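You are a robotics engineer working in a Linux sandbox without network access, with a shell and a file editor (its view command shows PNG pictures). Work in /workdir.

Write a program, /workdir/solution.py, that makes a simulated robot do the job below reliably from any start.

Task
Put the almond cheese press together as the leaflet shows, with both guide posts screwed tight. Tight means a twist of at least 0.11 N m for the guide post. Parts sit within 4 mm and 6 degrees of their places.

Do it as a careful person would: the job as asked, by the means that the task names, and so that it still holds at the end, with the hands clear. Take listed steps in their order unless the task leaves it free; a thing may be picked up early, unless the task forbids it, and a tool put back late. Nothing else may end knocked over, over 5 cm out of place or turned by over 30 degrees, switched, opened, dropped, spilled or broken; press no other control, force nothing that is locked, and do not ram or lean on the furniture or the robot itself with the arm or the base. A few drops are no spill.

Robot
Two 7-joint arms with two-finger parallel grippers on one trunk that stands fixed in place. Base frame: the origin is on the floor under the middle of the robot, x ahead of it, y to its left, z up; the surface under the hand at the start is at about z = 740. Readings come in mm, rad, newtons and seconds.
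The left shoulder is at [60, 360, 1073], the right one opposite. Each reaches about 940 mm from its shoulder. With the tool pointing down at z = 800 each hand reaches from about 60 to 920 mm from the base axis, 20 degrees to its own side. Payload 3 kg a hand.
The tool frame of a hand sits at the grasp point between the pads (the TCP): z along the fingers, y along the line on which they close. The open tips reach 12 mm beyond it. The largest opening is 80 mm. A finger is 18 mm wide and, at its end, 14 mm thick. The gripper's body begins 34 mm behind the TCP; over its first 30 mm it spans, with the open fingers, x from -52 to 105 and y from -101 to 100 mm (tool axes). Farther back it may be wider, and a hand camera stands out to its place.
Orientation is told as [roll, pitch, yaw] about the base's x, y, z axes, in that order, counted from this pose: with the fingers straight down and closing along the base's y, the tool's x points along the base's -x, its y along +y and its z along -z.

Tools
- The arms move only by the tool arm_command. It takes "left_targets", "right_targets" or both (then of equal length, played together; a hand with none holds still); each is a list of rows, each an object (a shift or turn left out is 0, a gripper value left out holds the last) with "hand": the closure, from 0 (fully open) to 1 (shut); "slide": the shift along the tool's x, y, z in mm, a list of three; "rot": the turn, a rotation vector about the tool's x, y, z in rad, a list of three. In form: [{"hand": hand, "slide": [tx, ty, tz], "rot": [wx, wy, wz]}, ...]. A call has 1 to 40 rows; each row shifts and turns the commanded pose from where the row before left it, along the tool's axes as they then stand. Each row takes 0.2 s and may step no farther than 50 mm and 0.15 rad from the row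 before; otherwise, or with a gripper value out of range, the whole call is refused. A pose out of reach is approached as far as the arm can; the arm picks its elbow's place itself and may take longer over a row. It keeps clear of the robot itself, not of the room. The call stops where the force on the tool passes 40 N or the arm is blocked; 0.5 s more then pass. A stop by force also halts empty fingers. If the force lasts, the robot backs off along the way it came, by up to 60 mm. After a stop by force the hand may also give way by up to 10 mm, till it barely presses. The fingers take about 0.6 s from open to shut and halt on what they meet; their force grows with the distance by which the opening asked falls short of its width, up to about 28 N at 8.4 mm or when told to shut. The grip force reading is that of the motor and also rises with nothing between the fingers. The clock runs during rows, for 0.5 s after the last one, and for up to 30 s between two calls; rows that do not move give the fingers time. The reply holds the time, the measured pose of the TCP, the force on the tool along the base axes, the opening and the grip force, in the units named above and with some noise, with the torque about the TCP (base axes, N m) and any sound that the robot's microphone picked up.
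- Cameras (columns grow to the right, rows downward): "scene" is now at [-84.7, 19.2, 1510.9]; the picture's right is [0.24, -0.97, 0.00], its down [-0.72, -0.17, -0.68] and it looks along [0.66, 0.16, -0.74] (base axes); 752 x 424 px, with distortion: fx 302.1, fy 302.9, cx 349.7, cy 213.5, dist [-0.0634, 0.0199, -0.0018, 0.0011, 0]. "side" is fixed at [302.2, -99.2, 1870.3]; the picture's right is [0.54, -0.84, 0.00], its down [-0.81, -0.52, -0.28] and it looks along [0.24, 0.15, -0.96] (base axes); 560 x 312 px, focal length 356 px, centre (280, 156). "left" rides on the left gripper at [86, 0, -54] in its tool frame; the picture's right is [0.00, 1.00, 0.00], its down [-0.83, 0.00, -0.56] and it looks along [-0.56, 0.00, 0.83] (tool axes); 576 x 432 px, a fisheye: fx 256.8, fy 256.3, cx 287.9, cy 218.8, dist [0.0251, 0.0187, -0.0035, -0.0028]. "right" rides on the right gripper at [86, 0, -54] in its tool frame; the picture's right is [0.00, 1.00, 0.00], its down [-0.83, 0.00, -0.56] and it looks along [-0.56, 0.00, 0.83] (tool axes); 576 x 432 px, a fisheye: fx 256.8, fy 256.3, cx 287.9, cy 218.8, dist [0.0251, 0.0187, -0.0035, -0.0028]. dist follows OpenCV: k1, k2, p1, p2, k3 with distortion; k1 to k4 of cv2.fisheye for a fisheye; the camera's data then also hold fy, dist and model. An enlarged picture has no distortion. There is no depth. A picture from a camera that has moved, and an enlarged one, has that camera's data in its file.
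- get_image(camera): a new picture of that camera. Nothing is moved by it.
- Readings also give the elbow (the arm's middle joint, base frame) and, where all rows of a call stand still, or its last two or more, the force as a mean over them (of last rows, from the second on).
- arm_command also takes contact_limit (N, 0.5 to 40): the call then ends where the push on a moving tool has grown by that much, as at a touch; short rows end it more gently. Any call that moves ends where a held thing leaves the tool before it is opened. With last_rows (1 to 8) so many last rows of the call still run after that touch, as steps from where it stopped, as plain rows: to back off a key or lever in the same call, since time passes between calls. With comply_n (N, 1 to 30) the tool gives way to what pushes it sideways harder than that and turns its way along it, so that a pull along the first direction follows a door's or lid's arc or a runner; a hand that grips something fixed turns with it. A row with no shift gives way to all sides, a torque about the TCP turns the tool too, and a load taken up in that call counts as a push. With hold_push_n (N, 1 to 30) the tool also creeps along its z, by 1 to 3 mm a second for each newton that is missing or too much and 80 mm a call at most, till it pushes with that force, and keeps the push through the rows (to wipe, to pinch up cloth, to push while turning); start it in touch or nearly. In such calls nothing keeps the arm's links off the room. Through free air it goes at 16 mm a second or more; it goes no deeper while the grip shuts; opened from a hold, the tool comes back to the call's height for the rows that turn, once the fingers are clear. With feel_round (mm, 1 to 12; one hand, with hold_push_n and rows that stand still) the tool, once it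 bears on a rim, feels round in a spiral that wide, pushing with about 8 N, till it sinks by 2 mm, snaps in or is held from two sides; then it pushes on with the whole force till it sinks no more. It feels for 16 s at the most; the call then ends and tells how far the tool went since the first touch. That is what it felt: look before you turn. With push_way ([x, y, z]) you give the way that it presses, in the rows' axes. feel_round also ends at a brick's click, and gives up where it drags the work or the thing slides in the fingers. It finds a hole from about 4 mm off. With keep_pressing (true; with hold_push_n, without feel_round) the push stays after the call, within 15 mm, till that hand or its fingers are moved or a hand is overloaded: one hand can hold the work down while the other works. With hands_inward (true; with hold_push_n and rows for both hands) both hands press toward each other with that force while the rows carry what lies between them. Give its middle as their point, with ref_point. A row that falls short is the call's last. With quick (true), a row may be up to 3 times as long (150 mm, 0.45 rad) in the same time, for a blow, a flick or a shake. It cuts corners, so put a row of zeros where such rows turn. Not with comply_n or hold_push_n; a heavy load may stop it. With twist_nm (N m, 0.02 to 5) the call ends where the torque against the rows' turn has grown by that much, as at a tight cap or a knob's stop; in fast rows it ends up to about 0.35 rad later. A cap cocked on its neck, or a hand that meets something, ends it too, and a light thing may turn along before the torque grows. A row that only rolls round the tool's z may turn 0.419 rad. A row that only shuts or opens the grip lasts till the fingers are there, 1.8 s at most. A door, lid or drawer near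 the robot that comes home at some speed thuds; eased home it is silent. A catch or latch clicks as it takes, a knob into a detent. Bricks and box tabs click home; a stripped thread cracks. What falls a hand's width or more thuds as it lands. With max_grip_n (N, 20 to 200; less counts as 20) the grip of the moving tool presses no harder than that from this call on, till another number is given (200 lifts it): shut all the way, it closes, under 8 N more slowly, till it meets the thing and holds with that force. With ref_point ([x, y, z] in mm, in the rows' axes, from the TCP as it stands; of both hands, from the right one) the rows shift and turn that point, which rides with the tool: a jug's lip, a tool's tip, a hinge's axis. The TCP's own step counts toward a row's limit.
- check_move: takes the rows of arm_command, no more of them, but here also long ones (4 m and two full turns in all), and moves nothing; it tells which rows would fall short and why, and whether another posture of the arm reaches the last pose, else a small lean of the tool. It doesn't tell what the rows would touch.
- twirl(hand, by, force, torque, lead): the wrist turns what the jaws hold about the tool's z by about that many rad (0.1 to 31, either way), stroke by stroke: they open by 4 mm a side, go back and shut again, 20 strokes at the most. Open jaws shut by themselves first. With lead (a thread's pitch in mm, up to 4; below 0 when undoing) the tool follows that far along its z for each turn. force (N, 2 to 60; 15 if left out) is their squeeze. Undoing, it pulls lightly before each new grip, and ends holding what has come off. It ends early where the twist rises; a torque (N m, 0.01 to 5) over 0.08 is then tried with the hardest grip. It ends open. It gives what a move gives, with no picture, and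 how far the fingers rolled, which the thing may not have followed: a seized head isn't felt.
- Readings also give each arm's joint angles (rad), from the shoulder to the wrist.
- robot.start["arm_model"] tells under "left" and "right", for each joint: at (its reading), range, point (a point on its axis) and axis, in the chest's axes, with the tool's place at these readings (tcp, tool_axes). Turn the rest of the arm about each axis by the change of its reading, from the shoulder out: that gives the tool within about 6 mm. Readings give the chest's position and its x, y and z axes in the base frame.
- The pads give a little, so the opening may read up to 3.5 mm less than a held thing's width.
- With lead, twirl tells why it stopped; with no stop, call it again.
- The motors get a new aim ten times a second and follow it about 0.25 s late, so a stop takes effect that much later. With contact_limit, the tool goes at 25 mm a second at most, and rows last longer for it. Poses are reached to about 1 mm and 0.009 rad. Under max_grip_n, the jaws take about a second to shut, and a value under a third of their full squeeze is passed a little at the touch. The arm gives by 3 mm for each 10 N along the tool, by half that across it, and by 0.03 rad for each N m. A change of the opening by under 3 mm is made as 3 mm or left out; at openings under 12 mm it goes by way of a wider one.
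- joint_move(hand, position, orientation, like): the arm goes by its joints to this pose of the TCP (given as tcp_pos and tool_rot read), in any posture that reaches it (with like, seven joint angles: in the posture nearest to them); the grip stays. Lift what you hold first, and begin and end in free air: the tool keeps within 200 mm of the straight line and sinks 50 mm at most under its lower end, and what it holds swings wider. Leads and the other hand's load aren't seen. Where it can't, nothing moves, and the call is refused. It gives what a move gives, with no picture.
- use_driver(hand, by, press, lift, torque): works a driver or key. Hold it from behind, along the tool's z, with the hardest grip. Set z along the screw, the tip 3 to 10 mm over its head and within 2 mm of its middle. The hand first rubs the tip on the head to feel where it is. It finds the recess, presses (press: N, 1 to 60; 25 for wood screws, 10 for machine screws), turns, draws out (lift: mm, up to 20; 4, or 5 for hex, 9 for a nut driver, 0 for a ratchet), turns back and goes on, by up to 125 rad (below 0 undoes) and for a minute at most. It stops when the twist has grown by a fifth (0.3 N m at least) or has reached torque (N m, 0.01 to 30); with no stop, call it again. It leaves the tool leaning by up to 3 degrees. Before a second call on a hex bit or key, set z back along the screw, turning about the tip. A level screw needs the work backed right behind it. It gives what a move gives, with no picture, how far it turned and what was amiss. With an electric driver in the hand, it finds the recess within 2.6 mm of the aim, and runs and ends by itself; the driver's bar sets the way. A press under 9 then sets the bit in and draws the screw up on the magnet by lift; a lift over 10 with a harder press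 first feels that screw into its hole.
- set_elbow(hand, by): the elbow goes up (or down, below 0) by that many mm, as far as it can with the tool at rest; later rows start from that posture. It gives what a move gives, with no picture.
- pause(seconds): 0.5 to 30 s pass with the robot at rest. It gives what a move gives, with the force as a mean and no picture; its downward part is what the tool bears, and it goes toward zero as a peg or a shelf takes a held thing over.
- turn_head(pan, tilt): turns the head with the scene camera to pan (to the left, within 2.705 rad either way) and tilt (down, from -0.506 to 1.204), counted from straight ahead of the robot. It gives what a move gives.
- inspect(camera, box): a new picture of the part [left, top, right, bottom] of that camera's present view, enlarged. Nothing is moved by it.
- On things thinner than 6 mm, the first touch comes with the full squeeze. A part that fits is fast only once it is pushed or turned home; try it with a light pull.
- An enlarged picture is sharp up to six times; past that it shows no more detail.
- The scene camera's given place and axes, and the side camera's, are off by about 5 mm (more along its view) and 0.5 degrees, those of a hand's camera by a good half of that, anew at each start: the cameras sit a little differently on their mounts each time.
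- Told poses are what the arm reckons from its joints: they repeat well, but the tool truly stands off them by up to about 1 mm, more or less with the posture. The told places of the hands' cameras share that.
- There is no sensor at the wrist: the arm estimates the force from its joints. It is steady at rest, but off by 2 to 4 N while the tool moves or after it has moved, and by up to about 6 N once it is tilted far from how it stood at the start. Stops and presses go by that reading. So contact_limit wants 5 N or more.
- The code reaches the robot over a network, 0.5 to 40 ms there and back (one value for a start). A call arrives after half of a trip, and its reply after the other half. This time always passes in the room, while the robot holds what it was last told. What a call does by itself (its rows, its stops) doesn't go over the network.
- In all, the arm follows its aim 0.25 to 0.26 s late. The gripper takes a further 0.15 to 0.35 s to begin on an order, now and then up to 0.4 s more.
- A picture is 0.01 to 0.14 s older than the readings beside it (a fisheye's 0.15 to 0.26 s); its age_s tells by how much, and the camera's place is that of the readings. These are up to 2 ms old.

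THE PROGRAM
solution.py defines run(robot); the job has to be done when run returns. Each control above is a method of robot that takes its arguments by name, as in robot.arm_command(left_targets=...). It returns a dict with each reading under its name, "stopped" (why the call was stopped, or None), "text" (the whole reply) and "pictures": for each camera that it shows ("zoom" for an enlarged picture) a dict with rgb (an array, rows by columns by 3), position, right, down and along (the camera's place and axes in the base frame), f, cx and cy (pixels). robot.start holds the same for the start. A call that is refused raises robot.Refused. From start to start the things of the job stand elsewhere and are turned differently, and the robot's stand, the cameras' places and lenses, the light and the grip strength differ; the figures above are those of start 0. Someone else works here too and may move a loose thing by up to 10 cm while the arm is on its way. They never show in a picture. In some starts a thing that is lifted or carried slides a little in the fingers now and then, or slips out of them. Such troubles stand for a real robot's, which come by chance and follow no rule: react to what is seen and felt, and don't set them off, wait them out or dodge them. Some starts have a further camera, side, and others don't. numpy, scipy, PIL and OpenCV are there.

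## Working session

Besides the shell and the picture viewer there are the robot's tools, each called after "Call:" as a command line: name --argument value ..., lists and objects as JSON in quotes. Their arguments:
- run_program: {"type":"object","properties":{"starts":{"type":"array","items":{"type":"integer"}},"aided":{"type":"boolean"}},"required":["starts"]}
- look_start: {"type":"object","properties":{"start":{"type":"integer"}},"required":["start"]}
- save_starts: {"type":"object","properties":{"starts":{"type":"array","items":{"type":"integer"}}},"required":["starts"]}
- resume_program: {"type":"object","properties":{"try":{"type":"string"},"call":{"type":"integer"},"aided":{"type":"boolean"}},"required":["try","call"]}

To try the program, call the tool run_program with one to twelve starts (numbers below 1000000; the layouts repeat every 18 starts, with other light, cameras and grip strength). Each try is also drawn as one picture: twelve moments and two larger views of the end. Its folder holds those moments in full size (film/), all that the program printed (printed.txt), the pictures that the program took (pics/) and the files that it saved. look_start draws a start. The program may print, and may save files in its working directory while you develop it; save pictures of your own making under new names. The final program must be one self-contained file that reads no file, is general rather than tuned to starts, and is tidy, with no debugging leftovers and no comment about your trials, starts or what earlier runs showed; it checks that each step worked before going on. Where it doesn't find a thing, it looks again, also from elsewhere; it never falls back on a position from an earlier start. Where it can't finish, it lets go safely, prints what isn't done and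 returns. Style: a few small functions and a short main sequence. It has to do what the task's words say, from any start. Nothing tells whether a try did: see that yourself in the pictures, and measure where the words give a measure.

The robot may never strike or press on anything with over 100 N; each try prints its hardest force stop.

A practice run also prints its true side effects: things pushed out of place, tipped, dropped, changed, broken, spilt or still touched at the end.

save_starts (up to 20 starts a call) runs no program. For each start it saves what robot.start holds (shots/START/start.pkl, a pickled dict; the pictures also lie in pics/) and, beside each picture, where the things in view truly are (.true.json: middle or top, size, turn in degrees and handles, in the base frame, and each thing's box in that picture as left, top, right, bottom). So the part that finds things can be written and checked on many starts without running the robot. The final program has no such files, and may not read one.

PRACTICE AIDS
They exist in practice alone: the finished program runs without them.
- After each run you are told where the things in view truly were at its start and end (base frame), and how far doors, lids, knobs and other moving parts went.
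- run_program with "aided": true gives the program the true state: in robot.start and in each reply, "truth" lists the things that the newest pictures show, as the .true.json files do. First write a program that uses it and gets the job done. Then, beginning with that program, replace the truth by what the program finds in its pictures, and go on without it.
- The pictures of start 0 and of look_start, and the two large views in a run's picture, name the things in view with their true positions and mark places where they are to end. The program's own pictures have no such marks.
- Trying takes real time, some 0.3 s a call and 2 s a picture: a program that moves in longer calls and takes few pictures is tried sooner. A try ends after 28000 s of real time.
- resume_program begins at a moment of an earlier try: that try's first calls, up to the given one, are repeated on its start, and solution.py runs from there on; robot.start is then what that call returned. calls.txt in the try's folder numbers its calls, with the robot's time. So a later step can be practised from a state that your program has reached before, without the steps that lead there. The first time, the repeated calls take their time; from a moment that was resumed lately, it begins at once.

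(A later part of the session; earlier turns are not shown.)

```bash
cd /workdir/dev; cat f_plan.py g_job.py
```

```text
# ---------------------------------------------------------------- planning

HOVER = 60.0
SPARE = 14.0
ENVELOPE = Prism(222, 80, 26, 195, 20.0)
Grasp = namedtuple("Grasp", "T width cost fitting")
SHUT = Grasp(np.eye(4), -SPARE, 0, False)
# Where the fingers may take a part: (x, y, z, yaw) in its frame, its width there, a cost,
# and how far the hand may lean when it fits the part that way (None: only to set it aside).
HOLDS = {
    "post": [((0, 0, 143, 0), 20, 0, 0.0)] + [((0, 0, z, 0), 20, 3, None) for z in (35, 85)],
    "tray": [((0, y, 22, 0), 2.5, 0, 0.3) for y in (-38.7, 38.7)],
    "mould": [((0, 0, 42, 0), 58, 0, 0.3), ((0, 0, 13, 0), 58, 3, None)],
    "follower": [((0, 0, 70, 0), 24, 0, 0.3)],
    "board": [((x, 0, 16, 0), 52, abs(x) / 30, 0.3) for x in (-24, -12, 0, 12, 24)]
    + [((48, 0, 33, yaw), 10, 1, None) for yaw in np.radians([-120, -105, -90, -75, -60, 60, 75, 90, 105, 120])],
    "weight": [((0, 0, 19, 0), 54, 0, 0.3)],
    "bar": [((0, 0, 16, 0), 30, 0, 0.3)] + [((x, 0, 16, 0), 30, abs(x) / 30, None) for x in (-60, -30, 30, 60)],
}
# The slant at which a tall part lies on its side.
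LYING = {"post": np.pi / 2, "mould": np.pi / 2, "follower": 1.765}


@lru_cache(None)
def grasps(kind):
    """All grasps of a part, the best first; a tall one can be taken at any slant, and by the finger tips."""
    points = Thing(kind, np.eye(4)).surface()
    slants, backs = (range(-20, 21), (0, 5, 10)) if kind in LYING else (range(-2, 6), (0, 3))
    options = [Grasp(pose(*place, pitch) @ pose(z=back), width, cost + 3 * abs(pitch) + back / 3,
                     most is not None and abs(pitch) <= most and not back)
               for place, width, cost, most in HOLDS[kind] for pitch in 0.15 * np.array(slants) for back in backs]
    return sorted((g for g in options if Thing("hand", g.T, BODY).distance(points).min() > 4), key=lambda g: g.cost)


def stance(arm, kind, T, grasp, points):
    """The best way to hold a part at T by the grasp: (cost, the part's pose turned to suit)."""
    best = np.inf, None
    for yaw in np.radians(np.arange(0, 360, 15 if kind in ROUND else 180)):
        hand = T @ pose(yaw=yaw) @ grasp.T
        cost = (2 * lean(hand) + 20 * max(0, lean(hand) - 0.85)
                + 0.1 * arm.roll(hand) ** 2 + max(0, arm.stretch(hand) - 680) / 25)
        if cost < best[0] and lean(hand) < 1.0 and arm.reaches(hand) and arm.reaches(lifted(hand, HOVER)):
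            tips = Thing("hand", hand, fingers(min(80, grasp.width + SPARE)))
            room, tip_room = clearance(body(arm, hand), points), clearance(tips, points)
            cost += max(0, 25 - room) / 8 + max(0, 12 - tip_room) / 8
            if cost < best[0] and room > 5 and tip_room > 2:
                best = cost, T @ pose(yaw=yaw)
    return best


Plan = namedtuple("Plan", "cost arm grasp start end")


def plan(cell, part, start, ends, into_press, later=False):
    """The best way for one hand to carry a part from start to one of the ends (cost, pose), or None.

    With later, the part is to be taken when the press has grown to its full height.
    """
    points, best = cell.obstacles(part), Plan(np.inf, None, None, None, None)
    crowd = np.vstack([points, carry(cell.press[0].T, skin(ENVELOPE))]) if later else points
    for grasp, arm in itertools.product(grasps(part.kind), cell.arms):
        if grasp.cost > best.cost or into_press and not grasp.fitting:
            continue
        taking, first = stance(arm, part.kind, start, grasp, crowd)
        for extra, end in ends:
            if grasp.cost + taking + extra < best.cost:
                putting, last = stance(arm, part.kind, end, grasp, points)
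                if grasp.cost + taking + extra + putting < best.cost:
                    best = Plan(grasp.cost + taking + extra + putting, arm, grasp, first, last)
    return best if best.arm else None


def free_spots(cell, part, slant=0.0):
    """Places on the bare table, between the arms, where the part could stand or lie: (cost, pose)."""
    taken, bare = cKDTree(cell.obstacles(part)[:, :2]), cKDTree(cell.bare[:, :2])
    yaws = (60, 135, 225, 300) if slant else (0,) if part.kind in ROUND else range(0, 180, 30)
    spots = []
    for x, y, yaw in itertools.product(range(350, 651, 25), range(-200, 351, 25), np.radians(yaws)):
        thing = part.at(pose(x, y, 0, yaw, slant))
        foot = thing.surface()[:, :2]
        room = taken.query(foot)[0].min()
        if room > 25 and np.mean(bare.query(foot)[0] < 10) > 0.5 and foot[:, 0].min() > 310:
            cost = max(0, 70 - room) / 15 + norm([x - 500, y - 50]) / 300 + abs(np.cos(yaw)) / 3
            spots.append((cost, lifted(thing.T, TABLE - thing.bottom())))
    best = []
    for cost, T in sorted(spots, key=lambda spot: spot[0]):
        if len(best) < 16 and all(norm((T - other)[:2] * [60, 0, 60, 1]) > 70 for _, other in best):
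            best.append((cost, T))
    return best


def interim_moves(cell, part, slot):
    """What may be moved, and to which spots, so that a part can be fitted after that.

    First the part to where it stands ready, else to where it can be stood up, else one of its neighbours.
    """
    ready = [(cost + way.cost, T) for cost, T in free_spots(cell, part)
             if (way := plan(cell, part, T, [(0, slot)], True, later=True))]
    yield part, ready
    if part.kind in LYING:
        yield part, [(cost + way.cost, T) for cost, T in free_spots(cell, part, LYING[part.kind])
                     if (way := plan(cell, part, T, ready[:3], False))]
    gaps = {t: t.distance(part.surface()).min() for t in cell.loose if t is not part and t.kind in HOLDS}
    for other in sorted((t for t in gaps if gaps[t] < 110), key=gaps.get):
        yield other, [spot for spot in free_spots(cell, other) if part.distance(other.at(spot[1]).core()).min() > 130]


# ---------------------------------------------------------------- handling

def glance(cell, arm, part):
    """From above a part: bring it and its neighbours up to date, or find that it has gone."""
    view = arm.look()
    for thing in cell.loose:
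        if thing.kind != "leaflet" and thing.distance(part.T[None, :3, 3]) < 200:
            move = follow(view, [thing], cell.others(thing), 12)
            if move is not None:
                thing.T = move @ thing.T
            elif thing is part:
                cell.lose(part)
                raise Trouble(f"the {part.kind} is not where it was")
    move = follow(arm.look([part]), [part], cell.others(part), 3)
    if move is not None:
        part.T = move @ part.T


def check_hold(arm):
    """Make sure that the load is in the fingers, and find how it sits there."""
    part = arm.load
    view = arm.look([part], 24)
    if not arm.holds():
        raise Trouble(f"the {part.kind} slipped out of the fingers")
    yaw = 0.01 * (part.kind not in ROUND)
    held = refine([view], [part], arm.T, [1, 1, 1, 0.002, 0.002, yaw], [], (1.5, 1.0, 0.7))[0]
    grid = grid_of((7.5, 1.5), 0, (15, 1.5), 0, (0.21, 0.015), 0)
    slid = search([view], [part], arm.T, grid[grid[:, 2] <= 0])
    slid = refine([view], shifted([part], slid), arm.T, [2, 1, 2, 0.005, 0.02, yaw], [], (1.5, 1.0, 0.7))[0] @ slid
    scores = [likeness(view, shifted([part], move), []) for move in (held, slid)]
    if max(scores) > 0.3:
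        sank = scores[1] > scores[0] + 0.05 and (slid @ arm.T - arm.T)[2, 3] < 1
        part.T = (slid if sank else held) @ part.T
        arm.hold = inv(arm.T) @ part.T


def take(cell, part, way):
    arm, grasp = way.arm, way.grasp
    part.T = way.start
    arm.grip(grasp.width + SPARE)
    travel(cell, arm, lifted(part.T @ grasp.T, HOVER))
    glance(cell, arm, part)
    goal = part.T @ grasp.T
    arm.way = way._replace(start=part.T)
    arm.move(lifted(goal, HOVER), 1.5)
    arm.lower(goal)
    if arm.T[2, 3] < goal[2, 3] + 3:
        arm.grip(0)
    if abs(arm.opening - grasp.width) > 4.5 or arm.opening < 1.2:
        cell.lose(part)
        raise Trouble(f"the fingers did not close on the {part.kind}")
    x, _, z = (inv(arm.T) @ goal)[:3, 3]
    arm.load, arm.hold = part, pose(x, 0, z) @ inv(grasp.T)
    if arm.go(lifted(arm.T, 30), 8.0):
        raise Trouble(f"the {part.kind} did not come up")
    check_hold(arm)


def bring_down(arm, end, depth):
    """Lower the load from depth above the pose end till it touches; returns how high it then is."""
    arm.move(lifted(end @ inv(arm.hold), depth + 14), 1.5)
    arm.go(arm.aim(lifted(end, depth + 4)), 4.0)
    arm.lower(arm.aim(lifted(end, -6)))
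    return arm.load.T[2, 3] - end[2, 3]


def release(arm):
    arm.load = None
    arm.grip(arm.way.grasp.width + SPARE)
    arm.way = None
    arm.move(lifted(arm.T, HOVER))


def set_down(cell, arm, end):
    part, depth = arm.load, 14 * (arm.load.kind == "post")
    travel(cell, arm, lifted(end @ inv(arm.hold), depth + 25))
    check_hold(arm)
    if bring_down(arm, end, depth) > 5 or not arm.holds():
        raise Trouble(f"the {part.kind} did not come down in its spot")
    release(arm)
    part.T = end
    glance(cell, arm, part)


def topple(cell, part):
    """Push a flat part that stands on its edge over onto its foot, with the shut fingers."""
    height, thickness, points = part.solids[0].width, part.solids[0].high, cell.obstacles(part)
    options = []
    for side, arm in itertools.product((-1, 1) if part.kind in REVERSIBLE else (-1,), cell.arms):
        x, y, _ = side * part.T[:3, 2]
        frame = pose(*(part.T @ pose(z=thickness / 2))[:2, 3], TABLE, np.arctan2(y, x))
        fallen = part.at(frame @ pose((thickness + height) / 2, yaw=np.pi / 2))
        cost, start = stance(arm, "bar", frame @ pose(-thickness / 2 - 17, 0, height + 4), SHUT, points)
        push = pose(*(14 + height / 2) * frame[:3, 0])
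        options.append((cost + max(0, 20 - fallen.distance(points).min()), arm, start, push, fallen))
    cost, arm, start, push, fallen = min(options, key=lambda option: option[0])
    if start is None:
        raise Trouble(f"no hand can get at the {part.kind}")
    arm.grip(0)
    travel(cell, arm, lifted(start, HOVER))
    arm.lower(start)
    arm.lower(push @ arm.T)
    arm.move(lifted(arm.T, HOVER))
    cell.lose(part, fallen.T)
    survey(cell)


def set_aside(cell, part, slot):
    """Make the next move that brings a part nearer to being fitted."""
    if part.kind not in LYING and lean(part.T) > 1.2:
        return topple(cell, part)
    for thing, spots in interim_moves(cell, part, slot):
        if way := plan(cell, thing, thing.T, spots, False):
            take(cell, thing, way)
            return set_down(cell, way.arm, way.end)
    raise Trouble(f"no hand can get at the {part.kind}")


def free_hands(cell):
    """Put back what a hand still holds, note what it has lost, and draw it up."""
    for arm in cell.arms:
        if arm.way:
            arm.command([{}])
            if arm.holds():
                set_down(cell, arm, arm.way.start)
                continue
            if arm.load:
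                cell.lose(arm.load, arm.way.start, arm.way.end)
            release(arm)


def persist(cell, action, *arguments):
    """Try an action till it works, freeing the hands and looking round after each failure."""
    for _ in range(8):
        try:
            free_hands(cell)
            if cell.press and not cell.surveyed:
                survey(cell)
            return action(cell, *arguments)
        except Trouble as trouble:
            print(f"Setback: {trouble}.")
            cell.surveyed = False
    raise Trouble("the setbacks did not end")


def withdraw(cell):
    """Lower what a hand still holds till it rests, let go and take the hands aside."""
    for arm in cell.arms:
        try:
            if arm.holds():
                arm.lower(lifted(arm.T, TABLE - 5 - arm.load.bottom()))
            if arm.way:
                release(arm)
            travel(cell, arm, arm.home)
        except Trouble as trouble:
            print(f"A hand may not be clear: {trouble}.")


# ---------------------------------------------------------------- the press

THREAD = 5.0
# For each part: what carries it, how high its place is on that, and how far it sinks in on the way there.
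Seat = namedtuple("Seat", "support height depth")
SEATS = {"post": Seat("base", 26 + THREAD, 8), "tray": Seat("base", 26, 5), "mould": Seat("tray", 4, 20),
         "follower": Seat("mould", 4, 51), "board": Seat("base", 109, 86), "weight": Seat("board", 16, 26),
         "bar": Seat("base", 177, 18)}
# The leaflet's order, with each part's place along the press.
STEPS = [("post", 100), ("post", -100), ("tray", 0), ("mould", 38), ("mould", -38), ("follower", 38),
         ("follower", -38), ("board", 0), ("weight", 48), ("weight", -48), ("bar", 0)]


def slot_of(cell, kind, x):
    """The pose in which a part belongs, x along the press, and the things that guide it there."""
    base, seat = cell.press[0], SEATS[kind]
    target = carry(base.T, np.array([x, 0, 0]))[:2]
    support = min((t for t in cell.press if t.kind == seat.support), key=lambda t: norm(t.xy - target))
    guides = [t for t in cell.press if t.kind == "post"] if kind in ("board", "bar") else [support]
    return support.T @ pose(x * (kind != "follower"), 0, seat.height), guides


def in_place(part, slot):
    off = inv(slot) @ part.T
    return (norm(off[:2, 3]) < 3.5 and -THREAD - 2 < off[2, 3] < 3.5 and lean(off) < 0.06
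            and (part.kind in ROUND or abs(off[1, 0]) < 0.06))


def track_press(cell, arm):
    """Follow the press in the hand's wide view; returns how it has moved."""
    move = follow(arm.look(), cell.press, cell.loose, 30, 0.15)
    if move is None:
        raise Trouble("the press is not where it was")
    move_press(cell, move)
    return move


def sight(cell, way, guides, height):
    """Measure the guides with the empty hand that high over the way's end; returns how they have moved."""
    way.arm.grip(way.grasp.width + SPARE)
    travel(cell, way.arm, lifted(way.end @ way.grasp.T, height))
    rough = track_press(cell, way.arm)
    fine = follow(way.arm.look(guides), guides, cell.others(*guides), 3, 0.015)
    return rough if fine is None else fine @ rough


def check_seat(cell, arm, part, end):
    """Make sure in the hand's camera that the part sits in its place."""
    part.T, others = end, cell.others(part)
    view = arm.look([part], 24)
    rough = search([view], [part], end, grid_of((6, 1.5), (6, 1.5), (6, 1.5), 0, 0, 0), others)
    fine = refine([view], shifted([part], rough), end, [2, 2, 2, 0.02, 0.02, 0.02], others)[0]
    seen = part.at(fine @ rough @ end)
    if likeness(view, [seen], others) < 0.3 or not in_place(seen, end):
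        cell.lose(part)
        raise Trouble(f"the {part.kind} is not seen in its place")


def insert(cell, arm, end):
    """Lower the load into its place, measuring it anew each time it won't go home."""
    part, seat = arm.load, SEATS[arm.load.kind]
    travel(cell, arm, lifted(end @ inv(arm.hold), seat.depth + 25))
    for _ in range(3):
        check_hold(arm)
        if bring_down(arm, end, seat.depth) > 3:
            check_hold(arm)
        if -4 < part.T[2, 3] - end[2, 3] < 3 and arm.holds():
            release(arm)
            return check_seat(cell, arm, part, end)
        arm.go(lifted(arm.T, end[2, 3] + seat.depth + 25 - part.T[2, 3]), 6.0)
    raise Trouble(f"the {part.kind} does not go home")


def nearest(cell, kind, slot):
    return min((t for t in cell.loose if t.kind == kind), key=lambda t: norm(t.xy - slot[:2, 3]))


def prepare(cell, kind, x, later=False):
    """Move the next part of a kind till a hand can fit it: (the part, the way to do so)."""
    for _ in range(4):
        slot = slot_of(cell, kind, x)[0]
        part = nearest(cell, kind, slot)
        way = plan(cell, part, part.T, [(0, slot)], True, later)
        if way and not (later and part.T[2, 3] > TABLE + 2):
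            return part, way
        set_aside(cell, part, slot)
    raise Trouble(f"no hand can fit the {kind}")


def screw(cell, post, x):
    """Turn a post that stands on its stud till it is down and tight."""
    way = plan(cell, post, post.T, [(0, post.T)], True)
    if not way:
        raise Trouble("no hand can get at the post")
    arm, goal = way.arm, sight(cell, way, [post], HOVER) @ way.end @ way.grasp.T
    arm.way = way
    arm.move(lifted(goal, HOVER), 1.5)
    arm.lower(goal)
    for _ in range(4):
        stopped = arm.call("twirl", hand=arm.side, by=30, force=20, torque=0.18, lead=1.25)
        if stopped:
            break
    release(arm)
    post.T = lifted(slot_of(cell, "post", x)[0], -THREAD)
    track_press(cell, arm)
    check_seat(cell, arm, post, post.T)
    if "torque asked" not in (stopped or ""):
        raise Trouble("the post is not tight")


def fit(cell, kind, x):
    """Put a part of a kind in its place, x along the press, unless one is there."""
    slot = slot_of(cell, kind, x)[0]
    part = next((t for t in cell.others() if t.kind == kind and in_place(t, slot)), None)
    if not part:
        part, way = prepare(cell, kind, x)
        height = 25 + SEATS[kind].depth * (kind in ("board", "bar"))
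        end = sight(cell, way, slot_of(cell, kind, x)[1], height) @ way.end
        take(cell, part, way._replace(end=end))
        insert(cell, way.arm, end)
    if part in cell.loose:
        cell.loose.remove(part)
        cell.press.append(part)
    if kind == "post":
        screw(cell, part, x)


def run(robot):
    cell, steps = Cell(robot), list(STEPS)
    try:
        persist(cell, calibrate)
        for kind in ("board", "bar"):
            with suppress(Trouble):
                persist(cell, prepare, kind, 0, True)
        while steps:
            persist(cell, fit, *steps[0])
            steps.pop(0)
        persist(cell, survey)
        print("The press is together.")
    except Trouble as trouble:
        print(f"Stopped: {trouble}. Not done: {', '.join(kind for kind, _ in steps) or 'the last check'}.")
    withdraw(cell)
```

```bash
cd /workdir/dev; cat z_dev.py z_cfg.py ev.sh; ls /workdir/runs | tail -20
```

```text
# ================================================================ development only
import functools, pickle, time, traceback
LOG = open('log.txt', 'w')
NAMES = {'press base': 'base', 'drip tray': 'tray', 'cheese mould': 'mould', 'follower': 'follower', 'iron weight': 'weight',
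         'pressing board': 'board', 'tie bar': 'bar', 'guide post': 'post', 'peg block': 'stand', 'cheese press leaflet': 'leaflet'}
DEV = {'n': 0, 'depth': 0, 'truth': [], 'pic': 0, 'fit': 0}
DROPS, DROP_ROWS = [], (3, 26)
np.set_printoptions(precision=2, suppress=True, linewidth=200)


def log(*a):
    LOG.write('  ' * DEV['depth'] + ' '.join(str(x) for x in a) + '\n'); LOG.flush()


def pv(T):
    r = Rotation.from_matrix(T[:3, :3]).as_euler('xyz')
    return '(%.1f %.1f %.1f | %.3f %.3f %.3f)' % (*T[:3, 3], *r[::-1])


def tv(T):
    return '[%.2f %.2f %.2f | %.4f %.4f %.4f]' % (*T[:3, 3], *Rotation.from_matrix(T[:3, :3]).as_rotvec())


def vs_truth(t):
    c = [q for q in DEV['truth'] if NAMES.get(q['name']) == t.kind]
    if not c or t.kind == 'leaflet':
        return ''
    q = min(c, key=lambda q: norm(np.array(q['centre'][:2]) - t.xy))
    return 'TRUE %s z%s yaw %s tilt %s err %s' % (q['centre'][:2], q['foot_top_z'], q['yaw'], q['tilt'], t.xy - q['centre'][:2])


def show(x):
    if isinstance(x, Thing): return x.kind + pv(x.T)
    if isinstance(x, Arm): return x.side
    if isinstance(x, Cell): return ''
    if type(x).__name__ == 'Plan': return 'Plan(%.2f %s g%s w%s from %s to %s)' % (x.cost, x.arm.side, pv(x.grasp.T), x.grasp.width, pv(x.start), pv(x.end))
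    if isinstance(x, list): return ' '.join(show(y) for y in x)
    if isinstance(x, np.ndarray) and x.shape == (4, 4): return pv(x)
    return str(x)[:120]


class Spy:
    def __init__(s, robot):
        s._r, s.start, s.Refused = robot, robot.start, robot.Refused
        DEV['truth'] = robot.start.get('truth', [])

    def __getattr__(s, name):
        def call(**kw):
            arm = next((a for a in DEV['cell'].arms if a.load and a.side + '_targets' in kw), None)
            rows = kw[arm.side + '_targets'] if arm else []
            if arm and DEV.get('drop') is not None and arm.load.kind in DROPS and 'slide' in rows[0] and DEV['drop'] < len(rows):
                k, DEV['drop'] = DEV['drop'], None
                DROPS.remove(arm.load.kind)
                rows = [dict(x) for x in rows[:k + 3]]
                rows[k]['hand'] = max(0, 1 - (arm.way.grasp.width + 10) / 80)
                s._r.arm_command(**{arm.side + '_targets': rows})
                r = s._r.arm_command(**{arm.side + '_targets': [{'hand': 1.0}]})
                r['stopped'] = 'DEV DROP: the held thing left the tool'
                DEV['n'] += 1
            else:
                if arm and DEV.get('drop') is not None and 'slide' in rows[0]: DEV['drop'] -= len(rows)
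                r = getattr(s._r, name)(**kw)
            DEV['n'] += 1
            if r.get('truth'):
                DEV['truth'] = r['truth']
            side = kw.get('hand') or next((k[:-8] for k in kw if k.endswith('_targets')), None)
            opts = {k: v for k, v in kw.items() if not k.endswith('_targets')}
            if name in ('get_image', 'inspect'):
                DEV['pic'] += 1
                log('#%d' % DEV['n'], name, opts, 'pic', DEV['pic'])
            elif side and side + '_tcp_pos' in r:
                rows = kw.get(side + '_targets', [])
                if rows != [{}] or r['stopped']:
                    log('#%d t%.0f' % (DEV['n'], r['t']), name[:5], side[0], len(rows), opts or '', r[side + '_tcp_pos'], r[side + '_tool_rot'], 'F', r[side + '_contact_force'],
                        'w', r[side + '_grip_width'], r[side + '_finger_force'], (r['stopped'] or '')[:90])
                extra = [l for l in r['text'].splitlines() if not l.startswith(('left_', 'right_', 't:', 'chest', 'head pan')) and 'joints allow' not in l and 'force on the tool changed' not in l]
                if extra: log('   TEXT', ' / '.join(extra)[:700])
            else:
                log('#%d' % DEV['n'], name, opts, r.get('text', '')[:100].replace('\n', ' '))
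            return r
        return call


def traced(name):
    f = globals()[name]
    @functools.wraps(f)
    def g(*a, **k):
        if name == 'glance': DEV['part'] = a[2]
        if name == 'calibrate': DEV['cell'] = a[0]
        if name == 'take' and a[1].kind in DROPS:
            DEV['drop'] = int(DEV['rng'].integers(*((3, 8) if a[1].kind == 'post' else DROP_ROWS)))
        log('>', name, *[show(x) for x in a]); DEV['depth'] += 1
        try:
            r = f(*a, **k)
            if name in ('seated', 'bring_down'): log('=', name, r)
            return r
        except Trouble as e:
            log('!! TROUBLE', e); raise
        finally:
            DEV['depth'] -= 1
            if name == 'survey':
                for t in a[0].press + a[0].loose: log('   ', show(t), vs_truth(t))
            if name == 'calibrate':
                log('corr', [tv(x.correction) for x in a[0].arms + [a[0]]])
            if name == 'check_hold' and a[0].load:
                log('hold', a[0].load.kind, tv(a[0].hold @ a[0].way.grasp.T), vs_truth(a[0].load))
    globals()[name] = g


for _n in ('calibrate', 'survey', 'glance', 'check_hold', 'take', 'release', 'set_down', 'set_aside', 'sight', 'screw', 'insert', 'fit',
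           'check_seat', 'bring_down', 'find_press', 'hunt', 'topple', 'withdraw'):
    if _n in globals(): traced(_n)

_refine = refine
def refine(views, things, frame, sigma, others=(), *a, **k):
    move, fix, q = _refine(views, things, frame, sigma, others, *a, **k)
    names = [f.name for f in traceback.extract_stack()]
    if 'confirm' not in names and 'locate' not in names and not ('glance' in names and views[0].pic.get('model') and things[0] is not DEV.get('part') and norm(things[0].xy - DEV['part'].xy) > 20):
        t = things[0].at(move @ things[0].T)
        v = corrected(views[0], fix)
        DEV['fit'] += 1
        log('fit%d' % DEV['fit'], show(t), 'd', tv(inv(things[0].T) @ t.T), 'q %.2f like %.2f' % (q, likeness(v, shifted(things, move), others)), vs_truth(t))
        im = cv2.resize(v.pic['rgb'], None, fx=1.5, fy=1.5)
        for u in v.edges(shifted(things, move), others)[1]:
            cv2.circle(im, tuple(int(x) for x in ((u + 0.5) * 1.5 - 0.5) * 8), 8, (255, 0, 255), -1, cv2.LINE_AA, 3)
        cv2.putText(im, 'fit%d %s q%.2f' % (DEV['fit'], t.kind, q), (5, 22), 0, 0.8, (255, 255, 0), 2)
        cv2.imwrite('fit%03d.jpg' % DEV['fit'], im[..., ::-1], [cv2.IMWRITE_JPEG_QUALITY, 85])
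    return move, fix, q


_locate = locate
def locate(views, kind, place, known, clues):
    t0 = time.process_time()
    part = _locate(views, kind, place, known, clues)
    DEV['fit'] += 1
    pack = lambda ts: [(t.kind, t.T, [tuple(s) for s in t.solids]) for t in ts]
    pickle.dump(dict(views=[(v.pic, v.T, pack(v.blockers)) for v in views], kind=kind, place=place, known=pack(known), clues=pack(clues), truth=DEV['truth']),
                open('hunt%03d.pkl' % DEV['fit'], 'wb'))
    log('LOCATE hunt%03d' % DEV['fit'], kind, place, '%.0fs' % (time.process_time() - t0), part and (show(part), 'mid', part.middle, 'tilt %.0f' % np.degrees(lean(part.T)),
        np.array([likeness(v, [part], known) for v in views])), [(q['centre'], q['tilt'], q['foot_top_z']) for q in DEV['truth'] if NAMES.get(q['name']) == kind])
    return part


_run = run
def run(robot):
    t0 = time.time()
    DEV['rng'] = np.random.default_rng(int(robot.start['pictures']['scene']['rgb'].sum()))
    try:
        _run(Spy(robot))
    except Exception:
        log(traceback.format_exc()); print(traceback.format_exc()[-600:])
    print('real %.0f s cpu %.0f s' % (time.time() - t0, time.process_time()))

DROPS = ['post']
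STEPS = STEPS[:1]
#!/bin/bash
# usage: ev.sh folder before after [nth range]
grep -v "get_image\|inspect" $1/log.txt | sed 's/^ *//; s/arm_c //; s/{.contact_limit.: 7}/CL/; s/stopped in row/stop/; s/TRUE //' | awk -v B=$2 -v A=$3 '{l[NR]=$0} /!! TROUBLE/{ if(!(l[NR-1] ~ /!! TROUBLE/) && !(l[NR-1] ~ /^hold/ && l[NR-2] ~ /!! TROUBLE/)) t[++n]=NR} END{for(i=1;i<=n;i++) if(i>='${4:-1}' && i<='${5:-99}'){print "-----",i; for(k=t[i]-B;k<=t[i]+A;k++) print substr(l[k],1,215)}}'
008_start0
008_start1
009_start1
010_start0
010_start1
011_start2
011_start3
011_start4
011_start5
011_start6
011_start7
011_start8
011_start9
012_start10
012_start11
012_start13
013_start10
013_start11
013_start13
013_start15
```

```bash
cd /workdir/runs; grep -v "get_image\|inspect" 013_start11/log.txt | sed 's/^ *//; s/arm_c //; s/{.contact_limit.: 7}/CL/; s/stopped in row/stop/; s/TRUE //' | awk '/> fit/{f=1} f' | cut -c1-200 | head -150
```

```text
> fit  post 100
> sight  Plan(0.00 left g(0.0 0.0 143.0 | 0.000 0.000 0.000) w20 from (811.9 301.2 754.0 | -0.808 0.000 0.000) to (702.5 190.6 771.0 | -0.990 0.000 0.000)) base(708.2 90.7 740.0 | 1.628 0.000 0.000) 2
#109 t179 l 1  [328.4, 710.7, 1099.8] [0.001, 0.002, 0.598] F [-1.8, 1.3, 0.0] w 33.8 0.0 
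#110 t184 r 22  [329.0, -710.3, 1100.1] [0.0, 0.002, -0.6] F [1.3, 0.3, 1.4] w 44.5 0.1 
#111 t188 l 19  [703.1, 190.5, 939.2] [0.003, 0.003, -0.992] F [-2.1, 0.9, 1.1] w 33.8 0.0 
fit36 base(707.3 90.9 740.2 | 1.626 0.000 0.000) d [0.21 0.93 0.18 | 0.0000 0.0000 -0.0013] q 0.97 like 0.72 [709.0, 90.0] z[740.0, 779.0] yaw -87.0 tilt 0 err [-1.73  0.91]
fit37 base(708.1 90.6 739.8 | 1.628 0.000 0.000) d [-0.31 0.70 -0.16 | 0.0000 0.0000 0.0013] q 0.90 like 0.77 [709.0, 90.0] z[740.0, 779.0] yaw -87.0 tilt 0 err [-0.91  0.56]
> take  post(811.9 301.2 754.0 | 2.072 0.000 0.000) Plan(0.00 left g(0.0 0.0 143.0 | 0.000 0.000 0.000) w20 from (811.9 301.2 754.0 | -0.808 0.000 0.000) to (702.4 190.4 771.0 | -0.990 0.000 0.000))
#116 t192 l 1  [702.6, 190.7, 938.7] [0.003, 0.002, -0.99] F [-2.3, 1.8, 0.8] w 33.8 0.0 
#117 t192 l 1  [702.6, 190.7, 954.0] [0.003, 0.002, -0.99] F [-1.2, 2.2, -0.8] w 33.8 0.0 
#118 t194 l 5  [811.4, 301.5, 955.5] [-0.003, 0.0, -0.808] F [0.4, 1.9, 1.5] w 33.8 0.0 
> glance  left post(811.9 301.2 754.0 | -0.808 0.000 0.000)
fit38 post(811.7 302.1 754.9 | -0.808 0.000 0.000) d [-0.79 0.49 0.93 | 0.0000 0.0000 0.0000] q 0.84 like 0.60 [815.0, 300.0] z[754.0, 923.0] yaw -61.0 tilt 0 err [-3.31  2.08]
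fit39 post(813.0 301.5 754.1 | -0.808 0.000 0.000) d [0.27 -0.55 0.08 | 0.0000 0.0000 0.0000] q 0.86 like 0.58 [815.0, 300.0] z[754.0, 923.0] yaw -61.0 tilt 0 err [-2.02  1.5 ]
#123 t197 l 1  [813.4, 301.4, 956.7] [-0.004, 0.0, -0.81] F [-1.6, 1.8, 1.0] w 33.8 0.1 
#124 t201 l 20 CL [813.6, 301.7, 897.8] [-0.002, 0.0, -0.801] F [-1.1, -0.1, 1.2] w 33.8 0.1 
#125 t202 l 1  [813.5, 301.7, 897.8] [-0.003, 0.0, -0.801] F [-1.1, -0.1, 1.2] w 19.4 24.9 
#126 t204 l 4  [813.2, 301.8, 927.7] [-0.002, 0.0, -0.801] F [-2.1, 1.0, -2.6] w 19.4 25.9 
> check_hold left
fit40 post(813.0 301.3 783.6 | -0.801 -0.000 0.001) d [0.37 -0.08 -0.07 | 0.0025 -0.0002 -0.0000] q 0.84 like 0.57 [815.0, 300.0] z[784.0, 953.0] yaw -61.0 tilt 0 err [-1.96  1.33]
fit41 post(810.7 303.6 782.7 | -0.801 0.033 -0.000) d [0.56 -0.17 0.42 | 0.0017 -0.0118 0.0001] q 0.82 like 0.57 [815.0, 300.0] z[784.0, 953.0] yaw -61.0 tilt 0 err [-4.29  3.62]
hold post [0.13 -0.45 -0.87 | 0.0025 -0.0002 -0.0000] [815.0, 300.0] z[784.0, 953.0] yaw -61.0 tilt 0 err [-1.96  1.33]
> insert  left (702.4 190.4 771.0 | -0.990 0.000 0.000)
#130 t208 l 5  [702.3, 191.5, 947.4] [0.003, -0.002, -0.993] F [-0.9, 1.6, 1.3] w 10.6 25.2 DEV DROP: the held thing left the tool
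!! TROUBLE the left hand was stopped: DEV DROP: the held thing left the tool
!! TROUBLE the left hand was stopped: DEV DROP: the held thing left the tool
> set_down  left (813.0 301.5 754.0 | -0.808 0.000 0.000)
#132 t210 l 5  [813.0, 300.3, 944.0] [-0.007, -0.004, -0.808] F [-6.4, -1.0, 11.1] w 11.4 24.7 
#133 t211 l 1  [814.1, 301.4, 943.0] [0.0, -0.009, -0.81] F [-5.3, -1.2, 20.9] w 11.8 25.2 
#134 t211 l 1  [815.0, 302.2, 941.7] [0.007, -0.002, -0.805] F [-3.8, -0.8, 28.3] w 12.2 25.3 
#135 t212 l 1  [811.2, 300.4, 933.1] [-0.014, 0.004, -0.81] F [-6.0, -1.5, 28.9] w 13.7 24.5 
!! TROUBLE the left hand fell short
> set_down  left (813.0 301.5 754.0 | -0.808 0.000 0.000)
#137 t214 l 1  [812.3, 301.4, 933.2] [-0.011, 0.003, -0.806] F [-5.1, -2.8, 16.0] w 12.9 24.6 
#138 t215 l 1  [813.4, 303.1, 933.5] [0.002, 0.0, -0.808] F [-4.0, -2.4, 11.8] w 12.9 25.4 
#139 t215 l 1  [812.9, 302.1, 933.7] [-0.004, 0.003, -0.81] F [-4.0, -1.0, 6.7] w 12.9 24.8 
#140 t216 l 1  [812.7, 301.6, 933.9] [-0.005, 0.007, -0.81] F [-4.3, -1.2, 2.1] w 12.5 25.2 
!! TROUBLE the left hand fell short
> set_down  left (813.0 301.5 754.0 | -0.808 0.000 0.000)
#142 t218 l 1  [814.1, 304.0, 934.0] [0.007, -0.002, -0.801] F [-2.1, 0.7, -5.7] w 11.4 24.7 
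#143 t218 l 1  [813.8, 302.3, 939.1] [0.005, 0.0, -0.81] F [-0.9, 1.5, -0.4] w 11.4 25.5 
#144 t219 l 1  [813.2, 301.6, 936.9] [0.0, 0.0, -0.81] F [-0.3, 3.0, 0.6] w 11.4 24.8 
> check_hold left
fit42 post(813.0 302.1 793.2 | -0.810 0.001 0.002) d [-0.63 0.47 0.40 | 0.0029 0.0007 -0.0000] q 0.57 like 0.29 [816.0, 301.0] z[773.0, 943.0] yaw -125.0 tilt 1 err [-2.96  1.12]
fit43 post(808.4 306.2 793.9 | -0.810 0.090 -0.002) d [0.76 -0.01 0.42 | -0.0014 -0.0147 -0.0001] q 0.61 like 0.40 [816.0, 301.0] z[773.0, 943.0] yaw -125.0 tilt 1 err [-7.55  5.24]
hold post [6.25 -0.26 -0.34 | 0.0011 0.0902 -0.0002] [816.0, 301.0] z[773.0, 943.0] yaw -125.0 tilt 1 err [-7.55  5.24]
> bring_down left (813.0 301.5 754.0 | -0.808 0.000 0.000) 14
#147 t221 l 1  [810.9, 305.4, 934.2] [0.003, -0.096, -0.805] F [5.4, 0.9, 12.6] w 11.4 25.0 
#148 t222 l 1  [811.3, 305.1, 933.9] [0.005, -0.103, -0.806] F [8.1, -1.3, 25.5] w 11.4 25.1 
#149 t222 l 1  [810.5, 305.8, 933.9] [0.005, -0.099, -0.812] F [8.9, -2.8, 38.1] w 11.4 24.4 
#150 t223 l 1  [812.1, 306.4, 933.9] [0.004, -0.096, -0.812] F [1.1, 1.0, 3.8] w 11.4 25.1 stop 1 (left hand): the force on the tool passed its limit at 48 N (the readings
TEXT stops so far: 1, the hardest at 48 N / stop 1 (left hand): the force on the tool passed its limit at 48 N (the readings are from after the stop); the commanded pose is now the measured one
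!! TROUBLE the left hand was stopped: stop 1 (left hand): the force on the tool passed its limit at 48 N (the readings are from after the stop); the commanded pose is now the measured one
!! TROUBLE the left hand was stopped: stop 1 (left hand): the force on the tool passed its limit at 48 N (the readings are from after the stop); the commanded pose is now the measured one
TEXT stops so far: 1, the hardest at 48 N
> set_down  left (813.0 301.5 754.0 | -0.808 0.000 0.000)
#152 t225 l 1  [808.9, 306.7, 934.3] [0.002, -0.089, -0.808] F [4.0, 3.6, 1.3] w 11.4 25.1 
TEXT stops so far: 1, the hardest at 48 N
> check_hold left
TEXT stops so far: 1, the hardest at 48 N
fit44 post(811.2 304.0 792.2 | -0.808 0.004 0.004) d [-2.33 -0.41 0.66 | -0.0000 0.0009 -0.0000] q 0.55 like 0.35 [812.0, 304.0] z[772.0, 941.0] yaw -125.0 tilt 0 err [-0.75  0.03]
fit45 post(804.8 310.7 792.6 | -0.807 0.117 0.004) d [-0.50 -0.48 0.22 | 0.0003 -0.0057 0.0001] q 0.59 like 0.40 [812.0, 304.0] z[772.0, 941.0] yaw -125.0 tilt 0 err [-7.24  6.71]
hold post [10.91 -0.79 -0.60 | 0.0015 0.2044 -0.0002] [812.0, 304.0] z[772.0, 941.0] yaw -125.0 tilt 0 err [-7.24  6.71]
> bring_down left (813.0 301.5 754.0 | -0.808 0.000 0.000) 14
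#155 t226 l 1  [807.8, 308.3, 934.2] [0.003, -0.213, -0.812] F [3.7, -3.6, 15.7] w 11.8 25.3 
TEXT stops so far: 1, the hardest at 48 N
#156 t227 l 1  [808.1, 308.0, 934.0] [0.003, -0.216, -0.803] F [4.7, -5.8, 30.7] w 11.4 25.5 
TEXT stops so far: 1, the hardest at 48 N
#157 t228 l 1  [809.0, 307.5, 933.9] [0.004, -0.213, -0.806] F [0.8, -1.9, 4.5] w 11.4 25.0 stop 1 (left hand): the force on the tool passed its limit at 45 N (the readings
TEXT stops so far: 2, the hardest at 48 N / stop 1 (left hand): the force on the tool passed its limit at 45 N (the readings are from after the stop); the commanded pose is now the measured one
!! TROUBLE the left hand was stopped: stop 1 (left hand): the force on the tool passed its limit at 45 N (the readings are from after the stop); the commanded pose is now the measured one
!! TROUBLE the left hand was stopped: stop 1 (left hand): the force on the tool passed its limit at 45 N (the readings are from after the stop); the commanded pose is now the measured one
TEXT stops so far: 2, the hardest at 48 N
> set_down  left (813.0 301.5 754.0 | -0.808 0.000 0.000)
#159 t229 l 1  [807.2, 309.4, 934.7] [-0.002, -0.215, -0.806] F [1.8, -1.3, 3.7] w 11.4 25.4 
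TEXT stops so far: 2, the hardest at 48 N
> check_hold left
TEXT stops so far: 2, the hardest at 48 N
fit46 post(813.3 301.3 793.2 | -0.808 -0.008 -0.001) d [-1.91 -0.41 -0.19 | -0.0009 0.0005 -0.0002] q 0.42 like 0.36 [811.0, 305.0] z[772.0, 942.0] yaw -125.0 tilt 1 err [ 2.28 -3.68]
fit47 post(806.2 309.0 788.3 | -0.808 0.068 -0.001) d [0.91 -0.21 0.20 | -0.0005 -0.0133 -0.0001] q 0.73 like 0.47 [811.0, 305.0] z[772.0, 942.0] yaw -125.0 tilt 1 err [-4.79  3.99]
hold post [8.42 -0.92 -5.61 | 0.0009 0.2811 -0.0004] [811.0, 305.0] z[772.0, 942.0] yaw -125.0 tilt 1 err [-4.79  3.99]
> bring_down left (813.0 301.5 754.0 | -0.808 0.000 0.000) 14
#162 t231 l 1  [807.2, 309.4, 934.4] [0.005, -0.274, -0.81] F [1.3, -2.0, 14.2] w 11.4 24.7 
TEXT stops so far: 2, the hardest at 48 N
#163 t232 l 1  [808.5, 308.2, 933.8] [0.004, -0.288, -0.81] F [3.4, -1.4, 22.3] w 11.4 24.7 
TEXT stops so far: 2, the hardest at 48 N
#164 t232 l 1  [808.1, 308.5, 933.9] [0.002, -0.293, -0.801] F [5.5, -2.8, 29.7] w 11.4 25.2 
TEXT stops so far: 2, the hardest at 48 N
#165 t233 l 1  [808.2, 308.4, 933.8] [0.004, -0.293, -0.812] F [6.5, -3.9, 38.5] w 11.4 24.8 
TEXT stops so far: 2, the hardest at 48 N
!! TROUBLE the left hand fell short
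!! TROUBLE the left hand fell short
TEXT stops so far: 2, the hardest at 48 N
> set_down  left (813.0 301.5 754.0 | -0.808 0.000 0.000)
#167 t235 l 1  [806.7, 309.9, 934.2] [-0.004, -0.274, -0.803] F [6.4, -3.8, 31.8] w 11.4 24.5 
TEXT stops so far: 2, the hardest at 48 N
#168 t235 l 1  [805.9, 310.6, 934.7] [0.0, -0.274, -0.801] F [7.3, 0.1, 26.1] w 11.4 25.2 
TEXT stops so far: 2, the hardest at 48 N
#169 t236 l 1  [806.2, 310.4, 934.7] [-0.002, -0.273, -0.809] F [6.0, 0.7, 19.0] w 11.4 25.2 
TEXT stops so far: 2, the hardest at 48 N
#170 t237 l 1  [806.0, 310.4, 934.7] [-0.005, -0.274, -0.805] F [6.5, 2.6, 12.8] w 11.4 25.4 
TEXT stops so far: 2, the hardest at 48 N
!! TROUBLE the left hand fell short
TEXT stops so far: 2, the hardest at 48 N
> set_down  left (813.0 301.5 754.0 | -0.808 0.000 0.000)
#172 t238 l 1  [806.1, 310.1, 934.7] [-0.005, -0.276, -0.804] F [6.1, 4.4, 5.5] w 11.4 24.8 
TEXT stops so far: 2, the hardest at 48 N
#173 t239 l 1  [805.7, 307.6, 934.2] [-0.009, -0.276, -0.812] F [2.4, 4.2, 1.1] w 11.4 25.1 
TEXT stops so far: 2, the hardest at 48 N
#174 t240 l 1  [807.7, 307.9, 940.8] [-0.003, -0.29, -0.804] F [-2.8, 1.9, 0.2] w 11.4 25.0 
TEXT stops so far: 2, the hardest at 48 N
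#175 t240 l 1  [806.4, 309.1, 939.7] [-0.002, -0.283, -0.805] F [-0.9, 0.7, 0.7] w 11.4 25.1 
TEXT stops so far: 2, the hardest at 48 N
> check_hold left
TEXT stops so far: 2, the hardest at 48 N
fit48 post(811.7 302.9 794.3 | -0.805 -0.001 0.000) d [-1.77 0.59 0.78 | 0.0015 0.0010 0.0004] q 0.72 like 0.46 [812.0, 303.0] z[777.0, 947.0] yaw -125.0 tilt 2 err [-0.3 -0.1]
fit49 post(806.5 308.2 794.9 | -0.805 0.099 0.001) d [0.39 0.55 -0.09 | 0.0019 -0.0044 0.0008] q 0.59 like 0.51 [812.0, 303.0] z[777.0, 947.0] yaw -125.0 tilt 2 err [-5.49  5.24]
hold post [7.06 -0.54 -4.41 | 0.0024 0.2821 -0.0001] [812.0, 303.0] z[777.0, 947.0] yaw -125.0 tilt 2 err [-0.3 -0.1]
> bring_down left (813.0 301.5 754.0 | -0.808 0.000 0.000) 14
#178 t242 l 1  [809.3, 307.3, 934.0] [0.004, -0.284, -0.815] F [-0.2, -1.7, 10.9] w 11.4 25.4 
TEXT stops so far: 2, the hardest at 48 N
#179 t243 l 1  [809.4, 307.0, 933.9] [0.005, -0.288, -0.808] F [2.6, -1.3, 19.3] w 11.4 25.0 
TEXT stops so far: 2, the hardest at 48 N
#180 t244 l 1  [809.3, 307.2, 933.9] [0.003, -0.293, -0.808] F [5.0, -2.9, 28.9] w 11.4 24.7 
TEXT stops so far: 2, the hardest at 48 N
#181 t244 l 1  [809.3, 307.1, 933.8] [0.002, -0.291, -0.806] F [7.9, -3.4, 37.4] w 11.4 25.1 
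TEXT stops so far: 2, the hardest at 48 N
!! TROUBLE the left hand fell short
!! TROUBLE the left hand fell short
> withdraw 
#182 t245 l 18 CL [810.8, 306.7, 933.6] [0.004, -0.286, -0.808] F [-1.5, -0.2, 3.9] w 11.4 25.3 stop 2 (left hand): the force on the tool passed its limit at 44 N (the readings
TEXT stops so far: 3, the hardest at 48 N / stop 2 (left hand): the force on the tool passed its limit at 44 N (the readings are from after the stop); the commanded pose is now the measured one
> release left
#183 t247 l 1  [811.0, 306.5, 933.5] [0.002, -0.283, -0.808] F [-1.7, 0.8, 0.9] w 34.6 0.1 
TEXT stops so far: 3, the hardest at 48 N
#184 t248 l 2  [810.0, 308.3, 993.0] [0.004, -0.292, -0.808] F [-0.5, 3.2, 0.0] w 34.6 0.2 
TEXT stops so far: 3, the hardest at 48 N
#185 t249 l 1  [811.2, 306.1, 993.5] [0.0, -0.279, -0.807] F [-1.0, 4.2, -0.9] w 34.6 0.1 
TEXT stops so far: 3, the hardest at 48 N
#186 t253 l 19  [328.6, 710.2, 1097.7] [-0.009, -0.005, 0.606] F [-0.2, -0.1, 1.0] w 34.6 0.1 
TEXT stops so far: 3, the hardest at 48 N
#187 t254 l 1  [330.3, 710.7, 1099.8] [0.009, 0.003, 0.601] F [-0.3, 0.4, -0.2] w 34.6 0.0 
TEXT stops so far: 3, the hardest at 48 N
```

```bash
cd /workdir/runs; ../dev/ev.sh 013_start10 22 10 2 3
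```

```text
----- 2
> release left
#180 t270 l 1  [654.1, 260.2, 913.8] [0.002, 0.002, -1.036] F [0.1, -0.1, -1.3] w 34.2 0.0 
#181 t271 l 2  [653.5, 260.4, 974.1] [0.002, 0.002, -1.035] F [-0.2, -0.8, -2.0] w 34.2 0.1 
> check_seat  left post(654.3 261.0 770.8 | -1.036 0.002 0.000) (654.0 260.4 771.0 | -1.037 0.000 0.000)
fit54 post(652.4 259.4 771.8 | -1.038 -0.003 0.001) d [-1.49 -0.44 2.25 | 0.0013 -0.0035 -0.0003] q 0.81 like 0.50 [654.0, 260.0] z[771.0, 940.0] yaw -118.0 tilt 0 err [-1.61 -0.64]
> screw  post(654.0 260.4 771.0 | -1.037 0.000 0.000) 100
> sight  Plan(0.00 left g(0.0 0.0 143.0 | 0.000 0.000 0.000) w20 from (654.0 260.4 771.0 | -1.037 0.000 0.000) to (654.0 260.4 771.0 | -1.037 0.000 0.000)) post(654.0 260.4 771.0 | -1.037 0.000 0.000) 60.0
#184 t273 l 1  [653.5, 260.2, 974.1] [0.002, 0.002, -1.037] F [-0.2, -0.5, -2.4] w 34.2 0.0 
fit55 base(652.9 159.5 740.1 | 1.586 0.000 0.000) d [0.27 -0.12 0.08 | 0.0000 0.0000 0.0066] q 0.86 like 0.65 [655.0, 160.0] z[740.0, 779.0] yaw -89.0 tilt 0 err [-2.09 -0.54]
fit56 post(652.3 259.3 771.3 | -1.031 0.000 0.000) d [-0.00 0.33 0.29 | 0.0000 0.0000 0.0000] q 0.81 like 0.49 [654.0, 260.0] z[771.0, 940.0] yaw -118.0 tilt 0 err [-1.71 -0.7 ]
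#189 t276 l 1  [652.5, 259.1, 974.1] [0.002, 0.002, -1.028] F [0.2, -0.3, -0.8] w 34.2 0.1 
#190 t281 l 21 CL [652.5, 259.1, 913.6] [0.002, 0.002, -1.028] F [0.0, 0.0, -1.6] w 34.2 0.0 
#191 t344 twirl l 0 {'hand': 'left', 'by': 30, 'force': 20, 'torque': 0.18, 'lead': 1.25} [652.0, 261.3, 910.3] [0.002, -0.012, 2.281] F [-0.7, -1.0, -1.8] w 31.4 0.0 
TEXT fingers rolled: 18.675 / strokes: 7
#192 t392 twirl l 0 {'hand': 'left', 'by': 30, 'force': 20, 'torque': 0.18, 'lead': 1.25} [649.7, 260.5, 906.6] [-0.012, -0.002, -2.152] F [-0.1, -0.5, -1.5] w 0.0 19.2 the grip shut on nothing
TEXT fingers rolled: 8.587 / strokes: 4 / stopped: the grip shut on nothing
> release left
#193 t394 l 1  [649.7, 260.5, 906.6] [-0.012, -0.002, -2.152] F [0.0, -0.2, -1.6] w 33.9 0.0 
#194 t395 l 2  [649.3, 260.4, 966.5] [-0.012, 0.0, -2.152] F [-0.1, 1.4, -1.4] w 33.9 0.2 
fit57 base(664.6 172.5 740.2 | 1.566 0.000 0.000) d [-0.42 0.31 0.19 | 0.0000 0.0000 -0.0050] q 0.89 like 0.67 [666.0, 172.0] z[740.0, 779.0] yaw -91.0 tilt 0 err [-1.4   0.54]
> check_seat  left post(665.1 272.5 766.0 | 1.566 0.000 0.000) (665.1 272.5 766.0 | 1.566 0.000 0.000)
fit58 post(665.5 272.5 766.1 | 1.566 -0.003 -0.002) d [0.01 -0.43 0.11 | -0.0021 -0.0030 0.0000] q 0.80 like 0.41 [667.0, 272.0] z[766.0, 935.0] yaw -119.0 tilt 0 err [-1.52  0.55]
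!! TROUBLE the post is not tight
!! TROUBLE the post is not tight
> survey 
#199 t402 l 22  [329.5, 709.7, 1100.2] [-0.005, -0.003, 0.598] F [0.2, -1.2, -3.3] w 33.9 0.0 
> find_press  <<run_path>.View object at 0x7f791b1ca650> <<run_path>.View object at 0x7f791b1c9b50>
fit59 base(665.5 171.6 739.8 | 1.564 0.000 0.000) d [-0.89 -0.92 -0.20 | 0.0000 0.0000 -0.0020] q 0.86 like 0.74 [666.0, 172.0] z[740.0, 779.0] yaw -91.0 tilt 0 err [-0.48 -0.36]
fit60 base(665.2 171.4 740.0 | 1.566 0.000 0.000) d [0.36 -0.57 -0.04 | 0.0000 0.0000 -0.0002] q 0.86 like 0.74 [666.0, 172.0] z[740.0, 779.0] yaw -91.0 tilt 0 err [-0.83 -0.6 ]
fit61 base(665.5 171.6 739.8 | 1.565 0.000 0.000) d [-0.02 -0.00 -0.19 | 0.0000 0.0000 0.0005] q 0.84 like 0.74 [666.0, 172.0] z[740.0, 779.0] yaw -91.0 tilt 0 err [-0.48 -0.37]
base(665.2 171.4 740.0 | 1.566 0.000 0.000) [666.0, 172.0] z[740.0, 779.0] yaw -91.0 tilt 0 err [-0.83 -0.6 ]
post(665.7 271.4 766.0 | 1.566 0.000 0.000) [667.0, 272.0] z[766.0, 935.0] yaw -119.0 tilt 0 err [-1.34 -0.6 ]
leaflet(824.9 139.7 742.0 | -1.602 -0.000 1.047) 
```

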